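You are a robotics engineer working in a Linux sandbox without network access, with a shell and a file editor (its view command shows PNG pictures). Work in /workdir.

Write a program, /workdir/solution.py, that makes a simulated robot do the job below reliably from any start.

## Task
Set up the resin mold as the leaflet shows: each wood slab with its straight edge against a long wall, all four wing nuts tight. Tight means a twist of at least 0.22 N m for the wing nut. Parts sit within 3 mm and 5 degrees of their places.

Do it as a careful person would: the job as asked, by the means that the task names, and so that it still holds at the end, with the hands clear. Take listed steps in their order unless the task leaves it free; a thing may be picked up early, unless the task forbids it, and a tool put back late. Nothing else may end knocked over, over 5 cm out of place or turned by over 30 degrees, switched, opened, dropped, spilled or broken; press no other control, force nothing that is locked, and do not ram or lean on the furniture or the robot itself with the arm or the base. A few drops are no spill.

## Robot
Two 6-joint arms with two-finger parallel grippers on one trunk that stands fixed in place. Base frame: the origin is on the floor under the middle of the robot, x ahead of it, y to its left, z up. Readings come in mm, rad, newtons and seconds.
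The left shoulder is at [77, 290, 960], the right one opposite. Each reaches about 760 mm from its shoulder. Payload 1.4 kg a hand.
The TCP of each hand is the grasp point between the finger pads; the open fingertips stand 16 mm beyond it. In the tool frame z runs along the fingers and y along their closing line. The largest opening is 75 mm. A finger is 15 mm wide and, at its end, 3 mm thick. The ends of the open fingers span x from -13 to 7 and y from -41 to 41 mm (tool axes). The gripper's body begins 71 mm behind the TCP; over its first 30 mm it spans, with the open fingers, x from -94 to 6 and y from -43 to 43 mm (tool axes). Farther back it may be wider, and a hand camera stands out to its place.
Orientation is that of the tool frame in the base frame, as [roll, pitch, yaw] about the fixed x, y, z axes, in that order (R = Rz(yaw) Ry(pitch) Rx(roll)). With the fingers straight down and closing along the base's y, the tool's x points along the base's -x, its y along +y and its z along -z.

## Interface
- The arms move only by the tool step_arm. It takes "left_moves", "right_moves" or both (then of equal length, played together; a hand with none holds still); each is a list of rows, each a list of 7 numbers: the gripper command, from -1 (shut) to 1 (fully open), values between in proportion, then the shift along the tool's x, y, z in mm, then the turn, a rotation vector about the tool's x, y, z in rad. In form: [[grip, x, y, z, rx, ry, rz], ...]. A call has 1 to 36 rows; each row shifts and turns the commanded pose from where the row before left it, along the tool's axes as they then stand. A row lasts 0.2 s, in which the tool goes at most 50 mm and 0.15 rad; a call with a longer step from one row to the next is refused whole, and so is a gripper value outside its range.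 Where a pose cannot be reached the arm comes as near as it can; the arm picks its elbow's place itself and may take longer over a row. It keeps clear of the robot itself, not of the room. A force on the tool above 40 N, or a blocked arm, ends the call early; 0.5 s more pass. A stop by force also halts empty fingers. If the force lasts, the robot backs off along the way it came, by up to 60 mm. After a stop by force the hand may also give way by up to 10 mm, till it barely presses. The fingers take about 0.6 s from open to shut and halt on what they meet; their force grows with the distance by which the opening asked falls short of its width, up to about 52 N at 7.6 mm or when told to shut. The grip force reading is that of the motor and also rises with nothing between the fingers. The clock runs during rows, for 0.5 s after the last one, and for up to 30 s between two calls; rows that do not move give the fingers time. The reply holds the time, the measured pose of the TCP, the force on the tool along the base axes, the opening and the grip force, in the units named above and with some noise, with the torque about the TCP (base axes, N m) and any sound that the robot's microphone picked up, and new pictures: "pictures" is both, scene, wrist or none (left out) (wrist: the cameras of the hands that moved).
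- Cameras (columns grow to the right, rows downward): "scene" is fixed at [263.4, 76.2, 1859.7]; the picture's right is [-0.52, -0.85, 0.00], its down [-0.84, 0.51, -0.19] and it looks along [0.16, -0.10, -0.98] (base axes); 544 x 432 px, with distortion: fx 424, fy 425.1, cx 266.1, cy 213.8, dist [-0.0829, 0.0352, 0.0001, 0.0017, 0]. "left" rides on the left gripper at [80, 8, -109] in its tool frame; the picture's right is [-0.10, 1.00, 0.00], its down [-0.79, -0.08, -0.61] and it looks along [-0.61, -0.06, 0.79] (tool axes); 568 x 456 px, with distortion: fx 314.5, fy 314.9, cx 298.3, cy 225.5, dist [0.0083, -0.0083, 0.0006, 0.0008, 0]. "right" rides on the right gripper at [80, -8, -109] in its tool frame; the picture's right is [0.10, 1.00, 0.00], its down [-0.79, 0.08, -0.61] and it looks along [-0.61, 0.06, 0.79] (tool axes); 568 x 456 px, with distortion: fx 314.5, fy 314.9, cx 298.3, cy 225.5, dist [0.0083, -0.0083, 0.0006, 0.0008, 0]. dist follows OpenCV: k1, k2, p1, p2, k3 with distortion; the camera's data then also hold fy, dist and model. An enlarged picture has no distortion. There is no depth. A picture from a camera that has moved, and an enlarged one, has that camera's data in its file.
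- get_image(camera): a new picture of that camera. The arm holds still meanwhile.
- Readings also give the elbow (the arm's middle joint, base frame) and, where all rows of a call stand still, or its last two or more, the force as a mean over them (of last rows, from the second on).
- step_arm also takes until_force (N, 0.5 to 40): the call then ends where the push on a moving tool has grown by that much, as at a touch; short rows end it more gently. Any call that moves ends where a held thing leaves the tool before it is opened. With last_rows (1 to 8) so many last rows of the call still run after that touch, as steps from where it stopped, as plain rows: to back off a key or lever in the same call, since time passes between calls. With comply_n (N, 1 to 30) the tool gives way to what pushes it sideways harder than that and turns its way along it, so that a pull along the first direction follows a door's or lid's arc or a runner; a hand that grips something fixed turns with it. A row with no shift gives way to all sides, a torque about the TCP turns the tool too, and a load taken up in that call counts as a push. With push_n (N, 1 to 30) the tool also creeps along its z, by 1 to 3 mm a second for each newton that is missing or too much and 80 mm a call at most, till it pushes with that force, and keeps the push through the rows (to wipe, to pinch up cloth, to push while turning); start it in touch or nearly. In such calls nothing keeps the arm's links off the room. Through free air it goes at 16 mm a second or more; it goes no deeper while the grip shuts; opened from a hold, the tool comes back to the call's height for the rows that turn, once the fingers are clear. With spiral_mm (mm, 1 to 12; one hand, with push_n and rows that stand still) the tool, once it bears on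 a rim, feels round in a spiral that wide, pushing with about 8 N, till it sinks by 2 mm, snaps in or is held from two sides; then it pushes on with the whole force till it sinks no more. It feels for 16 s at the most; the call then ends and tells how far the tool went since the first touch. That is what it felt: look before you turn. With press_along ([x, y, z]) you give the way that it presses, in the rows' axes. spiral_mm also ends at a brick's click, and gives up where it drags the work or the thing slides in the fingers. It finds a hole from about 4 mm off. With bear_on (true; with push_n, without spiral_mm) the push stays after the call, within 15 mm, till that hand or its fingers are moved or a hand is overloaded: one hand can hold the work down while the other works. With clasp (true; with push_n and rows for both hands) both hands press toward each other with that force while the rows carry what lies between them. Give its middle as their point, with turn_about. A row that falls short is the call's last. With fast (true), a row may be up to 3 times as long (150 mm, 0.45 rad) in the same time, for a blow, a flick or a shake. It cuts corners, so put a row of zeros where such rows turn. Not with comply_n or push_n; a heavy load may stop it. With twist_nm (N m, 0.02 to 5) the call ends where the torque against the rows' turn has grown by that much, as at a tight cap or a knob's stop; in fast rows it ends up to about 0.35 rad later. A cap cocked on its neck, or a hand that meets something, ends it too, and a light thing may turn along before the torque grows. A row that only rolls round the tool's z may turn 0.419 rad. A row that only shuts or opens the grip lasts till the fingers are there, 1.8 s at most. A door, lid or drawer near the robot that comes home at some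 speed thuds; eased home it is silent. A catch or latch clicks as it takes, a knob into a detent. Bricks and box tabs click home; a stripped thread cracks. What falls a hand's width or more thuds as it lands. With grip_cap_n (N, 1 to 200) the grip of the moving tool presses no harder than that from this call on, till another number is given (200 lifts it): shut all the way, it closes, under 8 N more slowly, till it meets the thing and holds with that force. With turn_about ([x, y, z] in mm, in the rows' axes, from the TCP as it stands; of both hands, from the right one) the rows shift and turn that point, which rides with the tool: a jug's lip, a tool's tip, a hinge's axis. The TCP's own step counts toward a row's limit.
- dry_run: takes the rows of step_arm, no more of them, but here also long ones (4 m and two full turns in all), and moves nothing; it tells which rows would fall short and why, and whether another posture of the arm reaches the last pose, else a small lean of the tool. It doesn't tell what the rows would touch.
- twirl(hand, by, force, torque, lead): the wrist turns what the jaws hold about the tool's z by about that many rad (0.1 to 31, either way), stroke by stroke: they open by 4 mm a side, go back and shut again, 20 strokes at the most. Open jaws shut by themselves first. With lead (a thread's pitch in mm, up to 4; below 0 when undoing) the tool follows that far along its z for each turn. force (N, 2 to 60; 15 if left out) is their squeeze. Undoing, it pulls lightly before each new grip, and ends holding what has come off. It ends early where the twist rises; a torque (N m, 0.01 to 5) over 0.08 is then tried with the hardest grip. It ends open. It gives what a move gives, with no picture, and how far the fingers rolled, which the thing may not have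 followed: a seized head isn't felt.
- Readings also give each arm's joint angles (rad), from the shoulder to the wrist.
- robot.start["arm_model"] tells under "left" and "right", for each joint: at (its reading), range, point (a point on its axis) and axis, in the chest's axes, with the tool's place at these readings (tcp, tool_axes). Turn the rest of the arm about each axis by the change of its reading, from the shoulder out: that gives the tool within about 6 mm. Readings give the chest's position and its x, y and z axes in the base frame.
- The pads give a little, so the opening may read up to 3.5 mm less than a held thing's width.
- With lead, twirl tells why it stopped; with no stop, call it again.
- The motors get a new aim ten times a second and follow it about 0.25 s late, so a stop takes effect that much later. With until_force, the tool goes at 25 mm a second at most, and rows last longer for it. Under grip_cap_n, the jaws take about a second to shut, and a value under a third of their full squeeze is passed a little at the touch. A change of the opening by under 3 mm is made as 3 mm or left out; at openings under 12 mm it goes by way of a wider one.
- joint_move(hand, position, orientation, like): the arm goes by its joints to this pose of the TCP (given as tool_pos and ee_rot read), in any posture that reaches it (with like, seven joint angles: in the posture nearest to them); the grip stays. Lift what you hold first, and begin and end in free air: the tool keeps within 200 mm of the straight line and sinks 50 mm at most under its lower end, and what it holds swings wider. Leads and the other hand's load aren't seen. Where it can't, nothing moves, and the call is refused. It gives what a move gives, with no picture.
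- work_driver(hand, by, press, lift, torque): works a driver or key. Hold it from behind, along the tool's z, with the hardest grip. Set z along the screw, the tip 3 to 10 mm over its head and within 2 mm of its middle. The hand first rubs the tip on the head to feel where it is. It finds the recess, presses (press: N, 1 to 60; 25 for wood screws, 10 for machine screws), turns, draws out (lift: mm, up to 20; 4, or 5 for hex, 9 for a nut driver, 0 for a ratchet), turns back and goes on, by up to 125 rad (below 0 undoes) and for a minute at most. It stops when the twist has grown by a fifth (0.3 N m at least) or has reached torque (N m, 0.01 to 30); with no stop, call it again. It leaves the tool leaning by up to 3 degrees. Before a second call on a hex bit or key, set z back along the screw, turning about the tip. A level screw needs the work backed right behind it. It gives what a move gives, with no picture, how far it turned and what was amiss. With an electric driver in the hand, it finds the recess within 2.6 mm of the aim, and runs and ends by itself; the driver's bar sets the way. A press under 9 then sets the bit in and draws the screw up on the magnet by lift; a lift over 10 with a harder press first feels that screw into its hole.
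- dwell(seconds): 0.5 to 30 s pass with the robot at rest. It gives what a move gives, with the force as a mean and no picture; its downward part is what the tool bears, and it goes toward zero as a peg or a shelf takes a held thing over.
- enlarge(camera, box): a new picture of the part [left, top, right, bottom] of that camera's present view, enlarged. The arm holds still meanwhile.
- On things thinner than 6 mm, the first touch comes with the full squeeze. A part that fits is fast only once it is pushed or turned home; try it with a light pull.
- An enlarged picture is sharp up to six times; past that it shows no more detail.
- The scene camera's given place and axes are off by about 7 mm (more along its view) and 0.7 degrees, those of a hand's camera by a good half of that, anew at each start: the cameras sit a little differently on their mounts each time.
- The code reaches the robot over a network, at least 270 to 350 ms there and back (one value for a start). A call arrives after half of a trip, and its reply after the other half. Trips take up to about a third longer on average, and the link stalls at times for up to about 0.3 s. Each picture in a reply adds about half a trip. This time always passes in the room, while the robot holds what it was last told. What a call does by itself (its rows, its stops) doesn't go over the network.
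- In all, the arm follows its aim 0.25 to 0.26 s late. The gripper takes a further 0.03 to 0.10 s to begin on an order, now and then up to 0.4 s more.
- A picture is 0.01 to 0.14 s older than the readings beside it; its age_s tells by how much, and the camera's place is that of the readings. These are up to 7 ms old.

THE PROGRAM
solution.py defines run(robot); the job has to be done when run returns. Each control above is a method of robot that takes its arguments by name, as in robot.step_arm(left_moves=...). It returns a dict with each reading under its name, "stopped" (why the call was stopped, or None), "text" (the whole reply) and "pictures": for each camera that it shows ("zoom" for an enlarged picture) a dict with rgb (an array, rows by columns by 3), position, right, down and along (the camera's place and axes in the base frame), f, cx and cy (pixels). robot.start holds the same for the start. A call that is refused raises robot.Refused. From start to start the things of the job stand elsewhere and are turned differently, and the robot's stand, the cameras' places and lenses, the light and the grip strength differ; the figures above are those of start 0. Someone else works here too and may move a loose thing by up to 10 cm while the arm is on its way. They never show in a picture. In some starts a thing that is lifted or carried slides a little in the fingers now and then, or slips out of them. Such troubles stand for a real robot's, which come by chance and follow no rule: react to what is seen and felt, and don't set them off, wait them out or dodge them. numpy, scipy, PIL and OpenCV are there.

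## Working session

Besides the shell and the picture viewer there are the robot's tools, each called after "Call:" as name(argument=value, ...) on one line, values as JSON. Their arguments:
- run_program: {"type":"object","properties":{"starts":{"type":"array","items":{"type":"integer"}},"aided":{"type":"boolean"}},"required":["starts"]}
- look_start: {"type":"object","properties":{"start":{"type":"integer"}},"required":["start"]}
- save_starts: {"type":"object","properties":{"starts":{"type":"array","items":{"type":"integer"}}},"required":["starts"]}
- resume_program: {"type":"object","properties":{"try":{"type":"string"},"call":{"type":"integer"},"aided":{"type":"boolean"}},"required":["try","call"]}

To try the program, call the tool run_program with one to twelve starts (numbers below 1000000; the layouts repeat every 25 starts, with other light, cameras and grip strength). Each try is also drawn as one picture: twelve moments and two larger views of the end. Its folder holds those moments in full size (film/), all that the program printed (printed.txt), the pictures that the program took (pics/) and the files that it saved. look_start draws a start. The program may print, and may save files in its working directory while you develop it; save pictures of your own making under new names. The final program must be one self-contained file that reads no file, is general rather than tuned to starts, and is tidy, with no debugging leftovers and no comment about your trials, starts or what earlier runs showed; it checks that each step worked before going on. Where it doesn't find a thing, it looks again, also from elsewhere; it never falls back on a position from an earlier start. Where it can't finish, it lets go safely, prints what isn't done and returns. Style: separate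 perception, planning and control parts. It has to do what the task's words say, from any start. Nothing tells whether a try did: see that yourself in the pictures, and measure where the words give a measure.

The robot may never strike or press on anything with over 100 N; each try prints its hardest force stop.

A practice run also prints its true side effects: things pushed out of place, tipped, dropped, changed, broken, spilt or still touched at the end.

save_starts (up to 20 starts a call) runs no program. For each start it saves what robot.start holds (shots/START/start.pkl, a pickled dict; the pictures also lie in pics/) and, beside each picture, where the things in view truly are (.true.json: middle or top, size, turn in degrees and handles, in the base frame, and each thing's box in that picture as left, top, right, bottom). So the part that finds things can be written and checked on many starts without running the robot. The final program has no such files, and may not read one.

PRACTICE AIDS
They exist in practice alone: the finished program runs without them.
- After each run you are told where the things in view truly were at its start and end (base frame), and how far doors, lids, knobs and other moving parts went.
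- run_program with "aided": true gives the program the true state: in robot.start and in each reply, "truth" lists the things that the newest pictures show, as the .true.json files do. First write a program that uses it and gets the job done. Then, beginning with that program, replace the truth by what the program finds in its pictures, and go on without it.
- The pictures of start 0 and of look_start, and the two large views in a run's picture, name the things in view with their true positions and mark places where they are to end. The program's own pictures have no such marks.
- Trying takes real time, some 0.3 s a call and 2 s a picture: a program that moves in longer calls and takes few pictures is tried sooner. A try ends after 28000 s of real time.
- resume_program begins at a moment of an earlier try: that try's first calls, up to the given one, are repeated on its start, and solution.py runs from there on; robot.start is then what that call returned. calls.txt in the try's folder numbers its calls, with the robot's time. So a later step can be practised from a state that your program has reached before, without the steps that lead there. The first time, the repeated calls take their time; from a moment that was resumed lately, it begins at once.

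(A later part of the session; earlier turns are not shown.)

```bash
cd /workdir && ls && wc -l src/*.py && cat src/e_world.py
```

```text
dev
old
pics
runs
shots
solution.py
src
src_031
src_before_righting
start0
view
   176 src/a_geometry.py
   322 src/b_models.py
   135 src/c_belief.py
   357 src/d_vision.py
   310 src/e_world.py
   359 src/f_planning.py
   229 src/g_control.py
   454 src/h_handling.py
   212 src/i_job.py
  2554 total
# ======================================================================================
# Perception: the map of the table and the parts
# ======================================================================================
TABLE_HEIGHT, TABLE_SPREAD = 740.0, 25.0  # a work table's usual height, till the cameras tell
WORK_AREA = np.array([[150.0, -750.0], [900.0, 850.0]])


def on_plane(shift, turn_deg):
    """The spread of a thing that lies on a level face."""
    return spread([shift, shift, 0.05], [0.03, 0.03, turn_deg])


class Sight:
    """Pictures from one place of a camera, with what hides things in them."""

    def __init__(self, camera, views, screens):
        self.camera, self.views, self.screens = camera, views, screens
        self.table = table_tint(views[0])


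class Relief:
    """How high things stand on the table, as a grid. Zones are outlines to keep free."""
    STEP = 2.0

    def __init__(self, world, but=(), zones=()):
        self.level, self.grown = world.level, {}
        layers = [(outline, self.level + 5) for outline in zones]
        solids = [(frame, solid) for frame, steps, _ in world.furniture() for solid in steps]
        for body in world.resting():
            if body not in but:
                solids += [(body.pose, solid) for solid in body.shape.extras]
                corners = apply(body.pose, at_height(body.shape.footprint, body.shape.height))
                layers.append((corners, corners[:, 2].max()))
        for frame, solid in solids:
            corners = apply(frame, solid.corners)
            layers.append((cv2.convexHull(corners[:, :2].astype(np.float32))[:, 0], corners[:, 2].max()))
        self.heights = np.full(self.cells(WORK_AREA[1])[::-1], self.level, np.float32)
        self.last = self.cells(WORK_AREA[1]) - 1
        for outline, top in sorted(layers, key=lambda layer: layer[1]):
            cv2.fillPoly(self.heights, [self.cells(outline)], float(top))

    def cells(self, points):
        return ((points[..., :2] - WORK_AREA[0]) / self.STEP).round().astype(np.int32)

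    def clearance(self, points, margin):
        """How high the points are over everything within the margin to their sides."""
        if margin not in self.grown:
            size = 2 * round(margin / self.STEP) + 1
            self.grown[margin] = cv2.dilate(self.heights, cv2.getStructuringElement(cv2.MORPH_ELLIPSE, (size, size)))
        columns, rows = np.clip(self.cells(points), 0, self.last).T
        return (points[:, 2] - self.grown[margin][rows, columns]).min()

    def resting(self, shape, x, y, yaw):
        """The pose against the table in which a part at this place comes to rest on what lies under it."""
        xs, slopes = np.linspace(-0.48, 0.48, 41) * shape.length, np.linspace(-0.3, 0.3, 61) * (shape.kind is not NUT)
        cells = np.clip(self.cells(apply(flat(x, y, 0, yaw), np.outer(xs, [1, 0, 0]))), 0, self.last)
        profile = ndimage.grey_opening(self.heights[cells[:, 1], cells[:, 0]], 3) - self.level
        heights = (profile - np.outer(slopes, xs)).max(axis=1)
        best = np.argmin(heights + np.abs(slopes))
        return flat(x, y, heights[best], yaw) @ pose(rot_y(-np.arctan(slopes[best])))


class World:
    """Where the table and the parts are believed to be."""

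    def __init__(self):
        self.belief = Belief()
        self.table = self.belief.add(Node(None, flat(0, 0, TABLE_HEIGHT)), spread([0, 0, TABLE_SPREAD], 0))
        self.bodies = [self.belief.add(Body(shape, None, np.eye(4)), np.zeros(6))
                       for shape, count in KIT.items() for _ in range(count)]
        self.base = self.bodies[0]
        self.outline, self.leaflet = None, None

    @property
    def level(self):
        return self.table.pose[2, 3]

    def known(self, shape=None):
        return [body for body in self.bodies if body.parent is not None and shape in (None, body.shape.kind)]

    def lost(self, shape=None):
        return [body for body in self.bodies if body.parent is None and shape in (None, body.shape)]

    def loose(self, shape=None):
        return [body for body in self.known(shape) if body.parent is self.table and body is not self.base]

    def mounted(self, shape=None):
        return [body for body in self.known(shape) if body.parent is self.base]

    def resting(self):
        return [body for body in self.known() if not isinstance(body.parent, Hand)]

    def attach(self, body, parent, local, sigma):
        body.parent, body.state = parent, local
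        self.belief.forget(body, sigma)

    def perch(self, body, place, shift, turn_deg):
        """Puts a body at a place against the table; if that is on other parts, its height and tilt are unsure."""
        loft = spread([0, 0, 4], [8, 8, 0]) * (place[2, 3] > 3)
        self.attach(body, self.table, place, on_plane(shift, turn_deg) + loft)

    def lay(self, body, frame, shift=3.0, turn_deg=2.0):
        self.attach(body, self.table, flat(frame[0, 3], frame[1, 3], 0, yaw_of(frame)), on_plane(shift, turn_deg))

    def lose(self, body, fallen=False):
        self.attach(body, None, np.eye(4), np.zeros(6))
        body.shape, body.fallen = body.shape.kind, body.fallen or fallen

    def blockers(self, sight, but):
        return sight.screens() + [(body.pose, body.shape.solids, 1.0) for body in self.known() if body is not but]

    def in_sight(self, sight):
        lens, view, out = inv(sight.camera.pose), sight.views[0], []
        for body in self.known():
            local = apply(lens @ body.pose, body.shape.rim[::8])
            if (view.shows(view.project(local)) & (local[:, 2] > 30)).any():
                out.append(body)
        return out

    def refine(self, sight, reaches=(8, 4, 2.5), start=None, extra=()):
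        """Fits everything in sight to the pictures."""
        for body in self.bodies:
            body.seen, body.support = 0.0, 0.0
        return fit(self.belief, sight.views, sight.camera, self.in_sight(sight) + list(extra), sight.screens,
                   reaches, start)

    def group(self, body):
        """The body and what is mounted on it."""
        return [body] + [other for other in self.known() if other.parent is body]

    def agreement(self, bodies=None):
        """How much edge of the bodies the last fit saw, and the share of it that agreed."""
        bodies = bodies or self.bodies
        seen = sum(body.seen for body in bodies)
        return seen, sum(body.seen * body.support for body in bodies) / max(seen, 1)

    def confirms(self, body, least=0.6):
        return self.agreement(self.group(body))[1] > least

    def update(self, sight, doubts=None, wide=False):
        """Fits all in sight. Where that goes badly it searches by colour: first for a shift of the
        whole view, then for each doubted body within its spread."""
        before, outcomes, doubts = self.belief.save(), [], doubts or {}
        large = [body for body in self.in_sight(sight) if body.shape.kind is not NUT]
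        still = [body for body in large if body.parent is not sight.camera.parent]
        searches = [(None, []), (None, still)][::-1 if wide else 1]
        searches += [(body, [other for other in self.group(body) if other in large]) for body in doubts]
        for doubted, group in searches:
            if outcomes and (not group or sight.table is None):
                continue
            self.belief.restore(before)
            if doubted is not None:
                self.belief.loosen(doubted, doubts[doubted])
            start = None
            if group and sight.table is not None:
                start = sweep(self.belief, sight.views[0], sight.camera, group, sight.table, sight.screens())
            self.refine(sight, start=start)
            seen, share = self.agreement()
            tallies = [(body.seen, body.support) for body in self.bodies]
            outcomes.append((seen * (share - 0.5) - 5 * len(outcomes), self.belief.save(), tallies))
            if share > 0.75 and all(self.confirms(body, 0.7) for body in doubts):
                break
        _, best, tallies = max(outcomes, key=lambda outcome: outcome[0])
        self.belief.restore(best)
        for body, tally in zip(self.bodies, tallies):
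            body.seen, body.support = tally

    def drop_missing(self):
        """Gives up the loose parts that should have shown well in the last fit, and did not."""
        missing = [body for body in self.loose() if body.seen > 0.12 * len(body.shape.rim) + 25 and body.support < 0.3]
        for body in missing:
            self.lose(body)
        return missing

    def sharpest(self, sight, body):
        """The most enlarged of the views that show the body's middle."""
        local = apply(inv(sight.camera.pose), body.pose[:3, 3] + UP * body.shape.height)
        return max(sight.views, key=lambda view: view.focal[0] * view.shows(view.project(local), 10))

    def align_wings(self, sight, nut):
        """Turns a nut about its axis to where its wings show best."""
        local, lens, blockers, view = nut.state, sight.camera.pose, self.blockers(sight, nut), self.sharpest(sight, nut)
        turns, scores = rad(np.arange(0, 180, 6)), []
        for turn in turns:
            nut.state = local @ flat(0, 0, 0, turn)
            scores.append(edge_score(view, lens, nut, blockers, 1.5) @ [1, -0.1])
        nut.state = local @ flat(0, 0, 0, turns[np.argmax(scores)])

    def try_place(self, sight, body, shape, place):
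        """Fits a lost body, in this shape, from a proposed place; returns how well it agrees, and where."""
        before, nut, body.shape = self.belief.save(), shape.kind is NUT, shape
        self.perch(body, place, 8, 15 if nut else 4)
        blockers, lens, fill = self.blockers(sight, body), sight.camera.pose, 1.0
        views = [self.sharpest(sight, body)] if nut else sight.views[1:] or sight.views
        if shape in LYING[NUT]:
            frames = [body.pose @ flat(0, 0, 0, turn) for turn in rad(np.arange(0, 360, 12))]
            frame, fill = match_silhouette(views[0], lens, sight.table, shape.extras, frames)
            self.perch(body, inv(self.table.pose) @ frame, 1, 5)
        else:
            fit(self.belief, views, sight.camera, [body], lambda: blockers, (8, 4))
            self.belief.loosen(body, on_plane(2, 10) if nut else on_plane(4, 2))
        if shape is NUT:
            self.align_wings(sight, body)
        fit(self.belief, views, sight.camera, [body], lambda: blockers, (4, 2.5) if nut else (6, 4, 2.5))
        log('      try', shape.name, shape is shape.kind, deg6(difference(place, np.eye(4))), deg6(difference(body.state, np.eye(4))), '%.0f %.2f %.2f' % (body.seen, body.support, fill))
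        quality = body.support * min(1, body.seen / min(0.35 * len(shape.rim) + 4, 120), 0.4 + fill)
        unlikely = place[2, 3] > 3 if nut else shape is not shape.kind
        quality, place = quality - 0.11 * unlikely, body.state
        self.belief.restore(before)
        self.lose(body)
        return quality, shape, place

    def propose(self, sight, shape, perched):
        """Places against the table where a lost part may lie in this shape: on the table itself, or on other parts."""
        eye, level = sight.camera.pose[:3, 3], self.level + max(shape.height, 10)
        covers = [(body.pose, body.shape.solids, 0) for body in self.known()
                  if not perched or body.shape.colour == shape.colour]
        top = TopView(sight.views, sight.camera.pose, sight.screens() + self.furniture() + covers, level,
                      WORK_AREA, 1.0 if shape is NUT else 2.0)
        top.keep_within(self.outline)
        count = len(self.lost(shape.kind)) + 2 + 2 * (shape.kind is NUT) + 2 * perched
        spots = (propose_nuts if shape is NUT else propose_long)(top, shape, sight.table, count, perched)
        if not perched:
            return [flat(x, y, 0, yaw) for x, y, yaw in spots]
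        relief, places = Relief(self), []
        for x, y, yaw in spots:
            rests = {height: relief.resting(shape, *([x, y] + (eye[:2] - [x, y]) * height / (eye[2] - level)), yaw)
                     for height in range(0, 56, 5)}
            places.append(cheapest((abs(place[2, 3] - height), place) for height, place in rests.items()))
        return [place for place in places if place[2, 3] > 3]

    def find_again(self, sight, body):
        """Searches the pictures for a loose part that does not show where it was believed to be."""
        last, hints = body.state, []
        if body.shape.kind is NUT:
            lens, blockers, view = sight.camera.pose, self.blockers(sight, body), self.sharpest(sight, body)
            for dx, dy in itertools.product(range(-12, 13, 3), repeat=2):
                body.state = shifted(last, (dx, dy, 0))
                hints.append((edge_score(view, lens, body, blockers, 4) @ [1, -0.1], body.state))
        self.lose(body)
        self.discover(sight, [body.shape], [place for _, place in sorted(hints, key=lambda hint: hint[0])[-4:]], 0.62)
        self.refine(sight, (4, 2.5))

    def discover(self, sight, kinds=KIT, hints=(), least=0.72):
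        """Searches the pictures for the parts that are lost, also at the hinted places."""
        for kind in kinds:
            lost = sorted(self.lost(kind), key=lambda body: body.fallen)
            if not lost or sight.table is None:
                continue
            trials, fallen = [], lost[-1].fallen
            for shape in [kind] + LYING.get(kind, []) * fallen:
                places = [*hints, *self.propose(sight, shape, False), *(self.propose(sight, shape, True) if fallen else [])]
                turns = [0] if kind is NUT else np.arange(0, shape.period - 0.1, np.pi)
                trials += [self.try_place(sight, lost[0], shape, place @ flat(0, 0, 0, turn)) for place in places for turn in turns]
            for quality, shape, place in sorted(trials, key=lambda trial: -trial[0]):
                if lost and quality > least:
                    lost[-1].shape = shape
                    self.perch(lost[-1], place, 6, 3)
                    log('   found', shape.name, shape is kind, '%.2f' % quality, deg6(difference(place, np.eye(4))), self.overlaps(lost[-1]))
                    if self.overlaps(lost[-1]):
                        self.lose(lost[-1])
                    else:
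                        lost.pop()
            if kind is BASE and self.known(BASE):
                self.refine(sight)
                if self.base.pose[0, 1] < 0:
                    self.base.state = self.base.state @ flat(0, 0, 0, np.pi)
                if self.leaflet is None:
                    self.find_leaflet(sight)

    def find_leaflet(self, sight):
        """The leaflet leans on its stand behind the base's first place: finds the outline of its grey sheet."""
        view, lens, half = sight.views[0], inv(sight.camera.pose), LEAFLET_WIDTH / 2
        grey = likeness(tint(cv2.blur(view.rgb, (2, 2))), "paper", sight.table)
        rim, ways = along_line([(half, 0), (half, LEAFLET_HEIGHT), (-half, LEAFLET_HEIGHT), (-half, 0), (half, 0)], 20)
        inward = ways[:, ::-1] * [-1, 1]
        bands = np.array([rim + 6 * inward, rim - 6 * inward]) @ [[0, 1, 0], [LEAFLET_SLOPE, 0, 1]]

        def contrast(frame):
            pixels = view.project(apply(lens @ frame, bands)).astype(np.float32)
            inner, outer = cv2.remap(grey, pixels, None, cv2.INTER_LINEAR)
            return (inner - 0.7 * outer).mean()

        x, y = self.base.pose[:2, 3]
        self.leaflet = max((flat(x + dx, y + dy, self.level, rad(yaw)) for dx in range(112, 190, 6)
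                            for dy in range(-140, 141, 6) for yaw in range(-6, 7, 2)), key=contrast)

    def find_outline(self, sight):
        self.outline = table_outline(TopView(sight.views, sight.camera.pose, [], self.level, WORK_AREA, 2.0), sight.table)

    def on_table(self, points):
        """How far inside the table's edges each point is."""
        outline = self.outline.astype(np.float32)
        return np.array([cv2.pointPolygonTest(outline, (float(x), float(y)), True) for x, y, *_ in points])

    def furniture(self):
        """The leaflet on its stand, as blockers."""
        if self.leaflet is None:
            return []
        ys = (-LEAFLET_WIDTH / 2 - 8, LEAFLET_WIDTH / 2 + 8)
        steps = [Solid(box((0.85 * LEAFLET_SLOPE * z - 5, LEAFLET_DEPTH), ys, (0, z + 30)))
                 for z in np.arange(0, LEAFLET_HEIGHT, 30)]
        return [(self.leaflet, steps, 0.0)]

    def overlaps(self, body):
        inner = apply(body.pose, body.shape.face * [1, 1, 0] + [0, 0, 1.5])
        return any((other.shape.solids[0].distance(apply(inv(other.pose), inner)) < -1).mean() > 0.1
                   for other in self.known() if other is not body)
```

```bash
cd /workdir && cat src/i_job.py
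```

```text
# ======================================================================================
# The job
# ======================================================================================
SLAB_GAP = 14.0  # room for a finger between a slab and its wall
ENTRY = {LONG_WALL: STUD_TOP - PLATE_TOP, SHORT_WALL: WALL_HEIGHT, WALNUT: WALL_HEIGHT, MAPLE: WALL_HEIGHT,
         BAR: STUD_TOP - PLATE_TOP - WALL_HEIGHT, NUT: STUD_TOP - BAR_TOP}
MOST_TRIES = 8


class Job(Handler):
    """The leaflet's steps in their order."""

    def __init__(self, robot):
        super().__init__(robot)
        self.home, self.done = None, 0

    def steps(self):
        yield "finding the parts", self.explore
        yield "the near long wall", functools.partial(self.mount, LONG_WALL, NEAR_WALL)
        yield "the far long wall", functools.partial(self.mount, LONG_WALL, FAR_WALL)
        for place in SHORT_WALL_PLACES:
            yield "a short wall", functools.partial(self.mount, SHORT_WALL, place)
        for shape, place in SLAB_PLACES.items():
            yield f"the {shape.name}", functools.partial(self.mount, shape, slid(place, 0, SLAB_GAP, 0))
            yield f"the {shape.name} against its wall", functools.partial(self.close_gap, shape)
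        for place in BAR_PLACES:
            yield "a clamp bar", functools.partial(self.mount, BAR, place)
        for place in NUT_PLACES:
            yield "a wing nut", functools.partial(self.fasten, place)
        yield "putting the mold back", lambda: self.move_base(self.home)

    def explore(self):
        sight = self.survey()
        if self.base.parent is None:
            self.search(BASE)
        if self.base.parent is None:
            raise Mishap("the base was not found")
        self.calibrate()
        self.world.find_outline(sight)
        self.world.find_leaflet(sight)
        self.home = self.base.pose

    # ---- making room ----
    def berth(self):
        """Where the base is to be while parts are fitted."""
        berth = near_berth(self.world, self.base.pose[1, 3])
        return self.base.pose if berth is None else berth

    def move_base(self, goal):
        """Slides the base to the goal, once nothing lies in its way."""
        for _ in range(8):
            if norm(difference(goal, self.base.pose) * [1, 1, 0, 0, 0, 100]) < 14:
                return
            if self.world.lost():
                self.survey()
            zone = swept_zone(self.base.pose, goal)
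            in_the_way = in_zone(self.world, zone)
            if in_the_way:
                self.carry_off(in_the_way, zone)
            else:
                self.tow(goal)
        raise Mishap("the base did not get to its place")

    def carry_off(self, bodies, zone):
        plan = self.pick(bodies, [], [zone])
        if plan is not None:
            self.set_down(plan.arm, plan.place)

    def make_way(self, body):
        """Does something about a part that no hand can take: moves what is too near it, or pulls it nearer."""
        world, zone = self.world, surround(body.shape, body.pose, 45)
        for other in in_zone(world, zone):
            if (other is not body and holds(self.arms, Relief(world, [other]), body.pose, grasps(body.shape))
                    and plan_transfer(world, self.arms, other, [], [zone])):
                return self.carry_off([other], zone)
        boxed_in = holds(self.arms, Relief(world, world.group(self.base)), body.pose, grasps(body.shape))
        berth = plan_retreat(world, self.arms, body) if boxed_in else None
        return self.rake(body) if berth is None else self.tow(berth)

    # ---- the steps ----
    def pick(self, bodies, goals, zones, arms=None):
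        """Takes the part that is best carried toward a goal and returns the plan; or makes way for one and returns None."""
        plans = [plan_transfer(self.world, self.arms, body, goals, zones, arms) for body in bodies]
        plan = cheapest([(plan.cost, plan) for plan in plans if plan])
        if plan is not None:
            log('plan', plan.body.shape.name, plan.arm.name, plan.final, plan.cost, plan.body.pose[:2, 3], plan.place[:2, 3])
            self.take(plan.arm, plan.body, plan.grasp)
        elif any(holds(self.arms, Relief(self.world), body.pose, grasps(body.shape)) for body in bodies):
            raise Mishap(f"there is no room to put the {bodies[0].shape.name} down")
        else:
            self.make_way(min(bodies, key=lambda body: body.pose[0, 3]))
        return plan

    def locate(self, shape):
        """Looks for what is lost; all over for a part that fell, and for one of this shape if no other is at hand."""
        world = self.world
        if world.lost():
            self.survey()
        for kind in KIT:
            if any(body.fallen or (kind is shape and not world.loose(shape)) for body in world.lost(kind)):
                self.search(kind)
        if not world.loose(shape):
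            raise Mishap(f"no loose {shape.name} was found")

    def stand_up(self, body, zone):
        """Does the next thing that gets a lying part back on its underside."""
        nut, giver = body.shape.kind is NUT, self.arms[int(body.pose[1, 3] < 0)]
        goals = tipped_up(self.world, body, [zone]) if nut else meeting_poses(self.world, giver, body.shape)
        plan = self.pick([body], goals, [zone], None if nut else [giver])
        if plan is not None:
            finish = self.set_down if not plan.final else self.tip_up if nut else self.hand_over
            finish(plan.arm, plan.place)

    def fetch(self, shape, places, arms=None):
        """Gets a part into a hand that can bring it to one of the places on the base; returns the plan and that place."""
        for _ in range(8):
            self.locate(shape)
            zone, goals = swept_zone(self.base.pose, self.berth()), [self.base.pose @ place for place in places]
            on_the_mold = in_zone(self.world, surround(BASE, self.base.pose, -4))
            upright = [body for body in self.world.loose(shape) if body.shape is shape]
            if on_the_mold:
                self.carry_off(on_the_mold, zone)
            elif not upright:
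                self.stand_up(self.world.loose(shape)[0], zone)
            elif (plan := self.pick(upright, goals, [zone], arms)) is not None:
                if plan.final:
                    return plan, next(place for place, goal in zip(places, goals) if goal is plan.place)
                self.set_down(plan.arm, plan.place)
        raise Mishap(f"no way was found to bring a {shape.name}")

    def mount(self, shape, place):
        if self.world.mounted(LONG_WALL) and norm(difference(self.berth(), self.base.pose) * [1, 0, 0, 0, 0, 100]) > 40:
            self.move_base(self.berth())
        plan, local = self.fetch(shape, [place @ flat(0, 0, 0, turn) for turn in np.arange(0, 6, shape.period)])
        self.insert(plan.arm, local, ENTRY[shape])
        self.leave_mounted(plan.arm, local, release_opening(plan.grasp))

    def close_gap(self, shape):
        slab, x = self.world.mounted(shape)[0], 0.0
        for _ in range(4):
            self.nudge(slab, x)
            off = self.offset(slab, SLAB_PLACES[shape])
            if off[1] + abs(off[5]) * shape.length / 2 < 1.6:
                return
            x = 40 * np.sign(off[5]) * (abs(off[5]) > 0.004)
        raise Mishap(f"the {shape.name} does not lie against its wall")

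    def fasten(self, place):
        """Puts a nut on the stud unless one is there, and turns it till it is tight."""
        if screwing_strain(self.arms, self.base.pose) > 1.3:
            self.move_base(screwing_berth(self.world, self.arms))
        stud = self.base.pose @ place
        arm = min(self.arms, key=lambda arm: plan_strokes(arm.hand, stud)[0])
        middle = plan_strokes(arm.hand, stud)[1]
        nut = next((nut for nut in self.world.mounted(NUT) if norm(self.offset(nut, place)[:2]) < 20), None)
        if nut is None:
            nut = self.start_nut(arm, place, middle + np.pi / 2)
        else:
            arm.order = ROUND_WINGS
            self.go_over(arm, self.round_hub(nut, middle), 30)
            self.watch_nut(arm, nut)
            if nut.support < 0.5:
                self.world.lose(nut)
                raise Mishap("the nut is no longer on its stud")
            self.lower(arm, self.round_hub(nut, self.along_wings(nut, middle)), NUT.top + 5)
        self.screw(arm, nut, middle)
        self.let_go(arm, ROUND_WINGS)
        self.rise(arm)
        self.watch_nut(arm, nut)
        if self.offset(nut, place)[2] > 2.5:
            raise Mishap("the nut is not down on its bar")

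    def start_nut(self, arm, place, yaw):
        """Brings a nut onto the stud's tip, with the tool at this yaw, and keeps hold of it."""
        nut = self.fetch(NUT, [place @ flat(0, 0, 0, yaw + turn) for turn in (0, np.pi)], [arm])[0].body
        local = place @ flat(0, 0, 0, yaw + yaw_of(pose(DOWN) @ nut.state))
        self.insert(arm, local, ENTRY[NUT])
        self.world.attach(nut, self.base, raised(local, self.offset(nut, local)[2]), spread([0.2, 0.2, 0.7], [0.3, 0.3, 3]))
        arm.load = None
        return nut

    def persist(self, step):
        """Tries a step till it works; tells whether it did."""
        for attempt in range(MOST_TRIES):
            try:
                if attempt:
                    self.free_hands()
                step()
                return True
            except Mishap as mishap:
                log('MISHAP', mishap)
        return False

    def withdraw(self):
        self.free_hands()
        for arm in self.arms:
            self.park(arm)

    def work(self):
        steps = list(self.steps())
        while self.done < len(steps):
            checkpoint(self, '%02d' % self.done); log('STEP', self.done, steps[self.done][0])
            if not self.persist(steps[self.done][1]):
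                print("Not done:", ", ".join(name for name, _ in steps[self.done:]))
                break
            self.done += 1
        self.persist(self.withdraw)


def run(robot):
    Job(robot).work()
```

```bash
cd /workdir && cat src/h_handling.py
```

```text
# ======================================================================================
# Control: looking, taking, carrying and fitting
# ======================================================================================
IN_HAND = spread([1.5, 0.5, 1.5], [0.7, 2.0, 0.7])
CREEP = spread([0.8, 0.1, 0.8], [0.15, 1.0, 0.15])
SLIP = spread([7, 0.5, 5], [1, 8, 1])
PUSHED = on_plane(30, 8)
QUICK = dict(pace=46, turn_pace=0.143)
ROLLING = dict(fast=True, pace=15, turn_pace=0.3)
THREAD_PITCH = 1.25
TIGHT = 0.6  # N m as read: well over the twist that is asked for, with the wrist's friction on top
ROUND_WINGS = 54.0  # the opening at which the fingers pass the wings


class Handler:
    """The skills that the job is made of."""

    def __init__(self, robot):
        self.world = World()
        self.rig = Rig(robot, self.world)
        self.arms, self.base = self.rig.arms, self.world.base

    # ---- looking ----
    def look(self, arm, doubts=None, wide=False, close_up=None):
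        """Updates the map from the hand's camera; looks once more if little agrees, as the arm may have swung."""
        world, doubts = self.world, dict(doubts or {})
        if arm.load is not None:
            world.belief.loosen(arm.load, CREEP)
            doubts[arm.load] = SLIP
        before = world.belief.save()
        for again in (False, True):
            if again:
                world.belief.restore(before)
                self.rig.call("dwell", seconds=0.5)
            sight = self.rig.hand_sight(arm, close_up)
            if not arm.fingers_seen and arm.load is None and arm.opening > 40:
                arm.calibrate_camera(sight)
                before = world.belief.save()
            world.update(sight, doubts, wide)
            log_look(self, arm, sight)
            seen, share = world.agreement()
            if share > 0.6 or seen < 30:
                break
        if share > 0.5 and arm.load is None:
            missing = world.drop_missing()
            if missing: log('  MISSING', [b.shape.name for b in missing])
            world.discover(sight, {body.shape for body in missing})
        return sight

    def survey(self):
        """Parks the arms and searches the scene camera's pictures for what is lost."""
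        world, rig = self.world, self.rig
        for arm in self.arms:
            self.park(arm)
        if world.outline is None:
            world.find_outline(rig.scene_sight())
        area = np.array([(x, y, world.level + 10) for x in range(230, 800, 20) for y in range(-560, 740, 20)])
        sight = rig.scene_sight(area[world.on_table(area) > 25])
        if world.known():
            world.update(sight, {self.base: PUSHED})
            world.drop_missing()
        world.discover(sight)
        world.refine(sight)
        log('survey', 'lost', [b.shape.name for b in world.lost()])
        return sight

    def search(self, shape):
        """Looks for a lost part: with the scene camera, then all over the table with those of the hands."""
        count = len(self.world.lost(shape))
        for body in self.world.lost(shape):
            body.fallen = True
        self.survey()
        for arm in self.arms:
            for tool in lookouts(arm.hand):
                if len(self.world.lost(shape)) < count:
                    return
                arm.order = FULL_OPENING
                self.go_over(arm, tool, 0)
                self.world.discover(self.look(arm), [shape], least=0.62)

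    def calibrate(self):
        """Looks at the parts from several postures of each arm, which tells how its readings are off."""
        centre = self.base.pose[:3, 3]
        for arm in self.arms:
            for count, (back, aside, height, lean, roll) in enumerate(
                    [(170, 40, 220, 12, 0), (170, 270, 220, 10, 0), (130, 170, 140, 5, 75), (150, 120, 140, 5, -75),
                     (120, 20, 130, 22, 20)]):
                point = centre + [-back, SIDE[arm.name] * aside, height]
                tool = drawn_in(arm.hand, hanging(arm.hand, point, rad(lean), rad(roll)))
                arm.travel([arm.hand.joints_for(tool)[0]], look=True, **QUICK)
                sight = self.look(arm, wide=count < 2)
                if count < 2:
                    self.world.discover(sight)
            self.park(arm)

    # ---- moving ----
    def park(self, arm):
        if not arm.parked:
            tool = parking_pose(arm.hand, self.rig.scene_camera.pose[:3, 3])
            arm.travel(route(arm.hand, Relief(self.world), arm.points(), tool), **QUICK)
            arm.parked = True

    def go_over(self, arm, tool, least):
        """Brings the hand, clear of everything, to at least so many mm over a pose."""
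        for other in self.arms:
            if other is not arm:
                self.park(other)
        relief, points = Relief(self.world), arm.points()
        above = hover(arm.hand, relief, points, tool, least)
        if above is None:
            raise Mishap("there is no room over the place")
        arm.travel(route(arm.hand, relief, points, above), look=True, **({} if arm.load else QUICK))

    def rise(self, arm, least=30):
        """Lifts the hand till it is clear of everything."""
        start = arm.pose
        aboves = [hover(arm.hand, Relief(self.world), arm.points(), start, least),
                  *(drawn_in(arm.hand, raised(start, height)) for height in (90, 60, 30)), raised(start, 30)]
        above = next(above for above in aboves if above is not None)
        arm.move(raised(start, 0.6 * (above - start)[2, 3]), above, pace=20, look=True)

    def lower(self, arm, tool, height):
        """Brings the fingertips down from so high over a pose, between things."""
        over = raised(tool, height)
        arm.move(over, pace=20)
        arm.settle(over, 1.5, 3.0, 2)
        arm.move(tool, pace=10, learn=0)
        if arm.miss(tool)[2] < -2.5:
            arm.move(raised(tool, max(-4, arm.miss(tool)[2] / 2)), pace=10, learn=0)
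        log('  lower', deg6(arm.miss(tool)))
        if arm.miss(tool)[2] < -5:
            raise Mishap("the fingers did not get down")

    # ---- taking and letting go ----
    def sight_part(self, arm, body, tool, opening):
        """Looks at a part from over a pose of the tool, and returns that pose as the part is then seen."""
        world, shape, expected, arm.order = self.world, body.shape, body.pose, opening
        self.go_over(arm, tool, 40)
        watched, nut = self.base if body.parent is self.base else body, shape.kind is NUT
        world.belief.loosen(watched, on_plane(2, 2))
        sight = self.look(arm, {watched: PUSHED}, close_up=body.pose[:3, 3] if nut else None)
        least = 0.75 if body.fallen else 0.68 if nut else 0.5
        if watched is body and body.parent is not None and not world.confirms(body, least):
            world.find_again(sight, body)
        moved = difference(body.pose, expected)
        if body.parent is None or body.shape is not shape or norm(moved[:3]) > 15 or norm(moved[3:]) > 0.3:
            raise Mishap(f"the {shape.name} is not where it was")
        return body.pose @ inv(expected) @ tool

    def grip(self, arm, body, grasp, frame):
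        """Shuts the fingers on a part that is at the frame."""
        arm.set_opening(0)
        log('  shut', arm.opening, grasp.width)
        rough = body.shape.kind is NUT and not (body.shape is NUT and grasp.exact)
        if arm.opening < 1.2 or (abs(arm.opening + 0.6 - grasp.width) > 3 and not rough):
            raise Mishap(f"the fingers did not close on the {body.shape.name}")
        local = inv(grasp.tool)
        local = nudged(local, difference(inv(arm.pose) @ frame, local) * [1, 0, 1, 0, 1, 0])
        self.world.attach(body, arm.hand, local, IN_HAND)
        arm.load, body.shape = body, grasp.shape

    def take(self, arm, body, grasp):
        tool = self.sight_part(arm, body, body.pose @ grasp.tool, grasp.opening)
        try:
            self.lower(arm, tool, body.shape.top)
            self.grip(arm, body, grasp, body.pose)
        except Mishap:
            self.world.lose(body, fallen=True)
            raise
        self.rise(arm)
        self.check_load(arm)
        log('  held', deg6(difference(body.state, inv(grasp.tool))))

    def check_load(self, arm, doubts=None):
        if arm.opening < 1.2:
            raise Mishap(f"the {arm.load.shape.name} slipped from the fingers")
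        self.look(arm, doubts)

    def let_go(self, arm, opening):
        arm.relax()
        arm.set_opening(opening)
        arm.load = None

    def set_down(self, arm, place):
        body = arm.load
        self.go_over(arm, arm.carrying(place), 20)
        self.check_load(arm)
        arm.move(arm.carrying(raised(place, 5)), pace=15)
        for force in (2, 4):
            arm.press([arm.carrying(place)], (0, 0, -force), pace=4)
            if (body.pose - place)[2, 3] < 2.5:
                break
        log('  down', deg6(difference(body.pose, place)))
        frame = body.pose
        self.let_go(arm, 52 if body.shape.kind is NUT else arm.opening + 16)
        self.world.lay(body, frame, 2, 1.5)
        self.rise(arm)
        sight = self.look(arm, {body: on_plane(6, 4)})
        if body.shape.kind is NUT and body.parent is not None and not self.world.confirms(body, 0.75):
            self.world.find_again(sight, body)

    def tip_up(self, arm, place):
        """Lets go of a lying nut in a pose from which it drops onto its underside."""
        nut = arm.load
        self.world.attach(nut, arm.hand, inv(arm.pose) @ nut.upright_pose, 2 * IN_HAND)
        place, nut.shape = place @ nut.shape.upright, NUT
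        self.set_down(arm, place)

    def back_off(self, arm, opening):
        self.let_go(arm, opening)
        arm.move(slid(arm.pose, z=-60), pace=20)

    def hand_over(self, giver, place):
        """Passes a lying part to the other hand, which takes it by its proper sides and stands it on the table."""
        body, taker = giver.load, next(arm for arm in self.arms if arm is not giver)
        self.go_over(giver, giver.carrying(place), 0)
        self.check_load(giver)
        grasp = plan_handover(giver, taker)
        if grasp is None:
            raise Mishap(f"the other hand cannot take the {body.shape.name}")
        tool, taker.order = body.upright_pose @ grasp.tool, grasp.opening
        taker.travel(route(taker.hand, Relief(self.world), taker.points(), slid(tool, z=-70)))
        try:
            taker.move(slid(tool, z=-35), pace=20)
            taker.move(tool, pace=10, learn=0, look=True)
            log('  meet', deg6(taker.miss(tool)), grasp.tool[0, 3])
            self.grip(taker, body, grasp, body.upright_pose)
        except Mishap:
            self.back_off(taker, grasp.opening)
            self.park(taker)
            raise
        self.world.belief.loosen(body, 2 * IN_HAND)
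        self.back_off(giver, giver.opening + 10)
        self.park(giver)
        self.put_away(taker)
        self.world.lose(body)

    def rake(self, body):
        """Pulls a part that is out of reach nearer."""
        plan = plan_rake(self.world, self.arms, body)
        if plan is None:
            raise Mishap(f"the {body.shape.name} is out of reach")
        arm, start, end = plan
        way = (end - start)[:3, 3]
        start = self.sight_part(arm, body, start, 50)
        self.lower(arm, start, body.shape.top)
        arm.press([shifted(start, way * share) for share in np.linspace(0.1, 1, 10)], way / norm(way), pace=12)
        moved = (arm.pose - start)[:3, 3] * [1, 1, 0]
        arm.move(shifted(arm.pose, -way / norm(way) * (6 + body.shape.height)), pace=15, learn=0)
        self.world.lay(body, shifted(body.pose, moved * max(0, 1 - 10 / norm(moved))), 12, 10)
        self.rise(arm, 60)
        self.look(arm, {body: PUSHED})
        log('  raked', moved, body.support)

    def put_away(self, arm):
        """Sets what the hand holds down on the nearest free piece of table."""
        relief, fingers = Relief(self.world), hand_points(round(min(FULL_OPENING, arm.opening + 16)))
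        options = [(strain(arm.hand, arm.carrying(place)) + norm(difference(place, arm.load.pose) * np.repeat([0.01, 1], 3)), place)
                   for place in free_places(self.world, relief, arm.load.shape)
                   if relief.clearance(apply(arm.carrying(place), fingers), 4) > 1]
        place = cheapest(options)
        if place is None:
            raise Mishap(f"there is no place to put the {arm.load.shape.name} down")
        self.set_down(arm, place)

    def free_hands(self):
        """After a mishap: puts down what is still held, and lifts the hands clear."""
        for arm in self.arms:
            if arm.load is not None and arm.opening < 1.2:
                log('  ALERT dropped', arm.load.shape.name, arm.load.pose[:3, 3])
                self.world.lose(arm.load, fallen=True)
                arm.load = None
            if arm.load is not None:
                arm.relax()
                self.rise(arm, 15)
                self.put_away(arm)
            elif not arm.parked:
                self.let_go(arm, min(FULL_OPENING, arm.opening + 8))
                self.rise(arm, 0)

    # ---- fitting ----
    def offset(self, body, local):
        """How a part lies against a place on the base, in the place's axes."""
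        return difference(inv(self.base.pose @ local) @ body.pose, np.eye(4))

    def line_up(self, arm, local, height):
        """Brings what the hand holds to just over a place on the base, by sight."""
        self.go_over(arm, arm.carrying(self.base.pose @ local), height + 12)
        self.world.belief.loosen(self.base, on_plane(1, 0.5))
        self.check_load(arm, {self.base: PUSHED})
        if not self.world.confirms(self.base, 0.5):
            raise Mishap("the base is not where it was")
        for _ in range(4):
            arm.move(arm.carrying(self.base.pose @ raised(local, height)), pace=10, learn=0.5, look=True)
            self.check_load(arm)
            off = self.offset(arm.load, raised(local, height))
            log('  line', deg6(off))
            if norm(off[:2]) < 1.4 and abs(off[2]) < 3 and norm(off[3:]) < 0.012:
                break

    def work_in(self, arm, local, entry, force=2.5):
        """Bears lightly on the rim and circles ever wider till the part sinks in; the aim makes up for any drift."""
        place, bias = self.base.pose @ raised(local, entry), np.zeros(6)
        angles = np.linspace(0, 4 * np.pi, 13)
        circling = np.c_[np.cos(angles), np.sin(angles), np.zeros((13, 3)), rad(0.3) * np.sin(1.5 * angles)]
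        circling *= np.minimum(1, 3 * np.sin(angles / 4))[:, None]
        for radius in (1.5, 2, 2.5, 3, 3.5, 4, 5):
            twists = bias + radius * circling - [0, 0, 3, 0, 0, 0]
            arm.press([arm.carrying(nudged(place, twist)) for twist in twists], (0, 0, -force))
            off = difference(arm.load.pose, place)
            log('  work', deg6(self.offset(arm.load, raised(local, entry))))
            if off[2] < (-3.5 if arm.load.shape is NUT else -5):
                return True
            bias -= off * [1, 1, 0, 0, 0, 0.5]
        return False

    def push_home(self, arm, local):
        body, place = arm.load, self.base.pose @ local
        for force in (2, 5, 8):
            heights = [*np.arange(self.offset(body, local)[2] - 3, 0, -4), 0, 0, 0]
            arm.press([arm.carrying(place @ flat(0, 0, z, 0.006 * (-1) ** i)) for i, z in enumerate(heights)], (0, 0, -force))
            log('  home', deg6(self.offset(body, local)))
            if self.offset(body, local)[2] < 2.5:
                return True
        return False

    def insert(self, arm, local, entry):
        """Brings what the hand holds into its place, which it enters from so many mm above."""
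        for _ in range(2):
            self.line_up(arm, local, entry + 4)
            if self.work_in(arm, local, entry) and (arm.load.shape is NUT or self.push_home(arm, local)):
                return
            arm.relax()
            self.rise(arm, 10)
        raise Mishap(f"the {arm.load.shape.name} did not go in")

    def leave_mounted(self, arm, local, opening):
        body = arm.load
        self.let_go(arm, opening)
        play = on_plane(2, 1) if body.shape in SLAB_PLACES else on_plane(0.5, 0.3)
        for other in self.world.mounted():
            self.world.belief.loosen(other, on_plane(0.25, 0.1))
        self.world.attach(body, self.base, local, play)
        self.world.belief.loosen(self.base, on_plane(1.5, 0.5))
        self.rise(arm)
        self.look(arm, {self.base: on_plane(6, 3)} | ({body: 3 * play} if body.shape in SLAB_PLACES else {}))
        log('  mounted', body.shape.name, deg6(self.offset(body, local)), body.seen, body.support)
        if body.seen > 40 and body.support < 0.35:
            self.world.lose(body, fallen=True)
            raise Mishap(f"the {body.shape.name} is not in its place")

    def nudge(self, slab, x):
        """Pushes a slab against its wall with the shut fingers."""
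        plan = plan_nudge(self.world, self.arms, slab, x)
        if plan is None:
            raise Mishap(f"there is no room beside the {slab.shape.name}")
        arm, start, end = plan
        way = (end - start)[:3, 3]
        start = self.sight_part(arm, slab, start, 0)
        self.lower(arm, start, WALL_HEIGHT)
        arm.press([shifted(start, way * share) for share in (0.2, 0.4, 0.6, 0.8, 0.9, 1, 1)], 2.5 * way / norm(way))
        log('  nudge', deg6(arm.miss(shifted(start, way))))
        arm.press([shifted(start, way - 9 * way / norm(way))], pace=8)
        self.world.attach(slab, self.base, slid(SLAB_PLACES[slab.shape], 0, 1, 0), on_plane(2.5, 1.2))
        self.world.belief.loosen(self.base, on_plane(1.5, 0.5))
        self.rise(arm, 50)
        self.look(arm, {slab: on_plane(6, 2)})
        log('  nudged', deg6(self.offset(slab, SLAB_PLACES[slab.shape])), slab.seen, slab.support)

    def tow(self, goal):
        """Slides the base over the table to the goal, holding a part that is mounted on it."""
        world, base = self.world, self.base
        plan = plan_tow(world, self.arms, goal)
        if plan is None:
            raise Mishap("the base is out of reach")
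        arm, handle, grasp = plan
        self.lower(arm, self.sight_part(arm, handle, handle.pose @ grasp.tool, grasp.opening), handle.shape.top)
        arm.set_opening(0)
        grip, effort = inv(base.pose) @ arm.pose, 3.0 + len(world.mounted()) / 2
        try:
            for _ in range(14):
                start, end = arm.pose, goal @ grip
                way = (end - start)[:3, 3] * [1, 1, 0]
                log('  tow', way[:2], effort, deg6(arm.miss(end))[2:])
                if norm(way) < 6:
                    break
                start, share = raised(start, (end - start)[2, 3]), min(1, 60 / norm(way))
                arm.press([blend(start, end, share * i / 8) for i in range(1, 9)], effort * way / norm(way), pace=15)
                lag = (blend(start, end, share) - arm.pose)[:3, 3] @ way / norm(way)
                effort = np.clip(effort + 0.12 * lag, 2, 25)
        finally:
            world.lay(base, arm.pose @ inv(grip), 5, 2)
        self.let_go(arm, grasp.width + 10)
        self.rise(arm)
        self.look(arm, {base: PUSHED}, wide=True)
        log('  towed', deg6(difference(base.pose, goal)))

    # ---- screwing ----
    def round_hub(self, nut, yaw):
        """The tool's pose round the hub of a nut that is on its stud, at a yaw in the base's axes."""
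        x, y, z = nut.state[:3, 3]
        return self.base.pose @ flat(x, y, max(z, BAR_TOP) + Grasp.TIP_HEIGHTS[NUT] + FINGERTIP, yaw) @ pose(DOWN)

    def tool_yaw(self, arm, middle):
        return middle + wrap(yaw_of(inv(self.base.pose) @ arm.pose @ pose(DOWN)) - middle)

    def along_wings(self, nut, middle):
        """The yaw at which a stroke round the middle one starts, with the fingers along the wings."""
        return middle + 0.3 + wrap(yaw_of(nut.state) - middle - 0.3, np.pi)

    def stroke(self, arm, nut, middle):
        """Grips the hub and turns it to a quarter turn past the middle yaw; tells whether the nut came tight."""
        first, last, bearing = self.tool_yaw(arm, middle), middle - np.pi / 2, (0, 0, -1.5)
        speed = ROLLING if nut.state[2, 3] > BAR_TOP + 1.2 else dict(pace=15, turn_pace=0.14)
        yaws = np.linspace(first, last, 2 + int(abs(first - last) / 0.27))
        arm.press([self.round_hub(nut, yaw) for yaw in yaws[1:]], bearing, opening=0, twist_nm=0.3, **speed)
        if not 10 < arm.opening < 24:
            raise Mishap("the fingers are not on the nut's hub")
        yaw = self.tool_yaw(arm, middle)
        while yaw > last + 0.1 and arm.twist < TIGHT:
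            yaw = max(last, yaw - 0.18)
            arm.press([self.round_hub(nut, yaw)], bearing, turn_pace=0.1)
            log('    twist', np.degrees(yaw - self.tool_yaw(arm, middle)), arm.twist * 100)
        turn = self.tool_yaw(arm, middle) - first
        nut.state = nut.state @ flat(0, 0, THREAD_PITCH * turn / (2 * np.pi), turn)
        log('  stroke', nut.state[2, 3] - BAR_TOP, np.degrees(turn), arm.opening, deg6(arm.miss(self.round_hub(nut, yaw)))[:3], arm.twist * 100)
        return arm.twist >= TIGHT

    def screw(self, arm, nut, middle):
        """Runs the nut between the fingers down its stud in half turns, till it is tight."""
        for count in range(30):
            if self.stroke(arm, nut, middle):
                return
            look, yaws = count % 4 == 0, np.linspace(self.tool_yaw(arm, middle), self.along_wings(nut, middle), 10)
            arm.travel([arm.hand.joints_for(self.round_hub(nut, yaw))[0] for yaw in yaws[1:]], opening=ROUND_WINGS,
                       look=look, fast=True, pace=20, turn_pace=0.41)
            if look:
                self.watch_nut(arm, nut)
            start = self.round_hub(nut, self.along_wings(nut, middle))
            arm.settle(start, 2.0, 1.5, 2, turn=0.1)
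            if norm(arm.miss(start)[:3]) > 6:
                raise Mishap("the fingers did not get back round the nut")
        raise Mishap("the nut does not come tight")

    def watch_nut(self, arm, nut):
        """Sees how the wings of a nut on its stud stand, and how far down it is."""
        world, before = self.world, nut.state
        world.belief.loosen(self.base, on_plane(0.5, 0.2))
        sight = self.look(arm, {self.base: on_plane(8, 3)}, close_up=nut.pose[:3, 3])
        world.align_wings(sight, nut)
        world.belief.loosen(nut, spread([0, 0, 0.7], [0, 0, 5]))
        world.refine(sight, (4, 2.5))
        log('  nut seen', nut.state[2, 3] - BAR_TOP, deg6(difference(nut.state, before)), nut.seen, nut.support)
```

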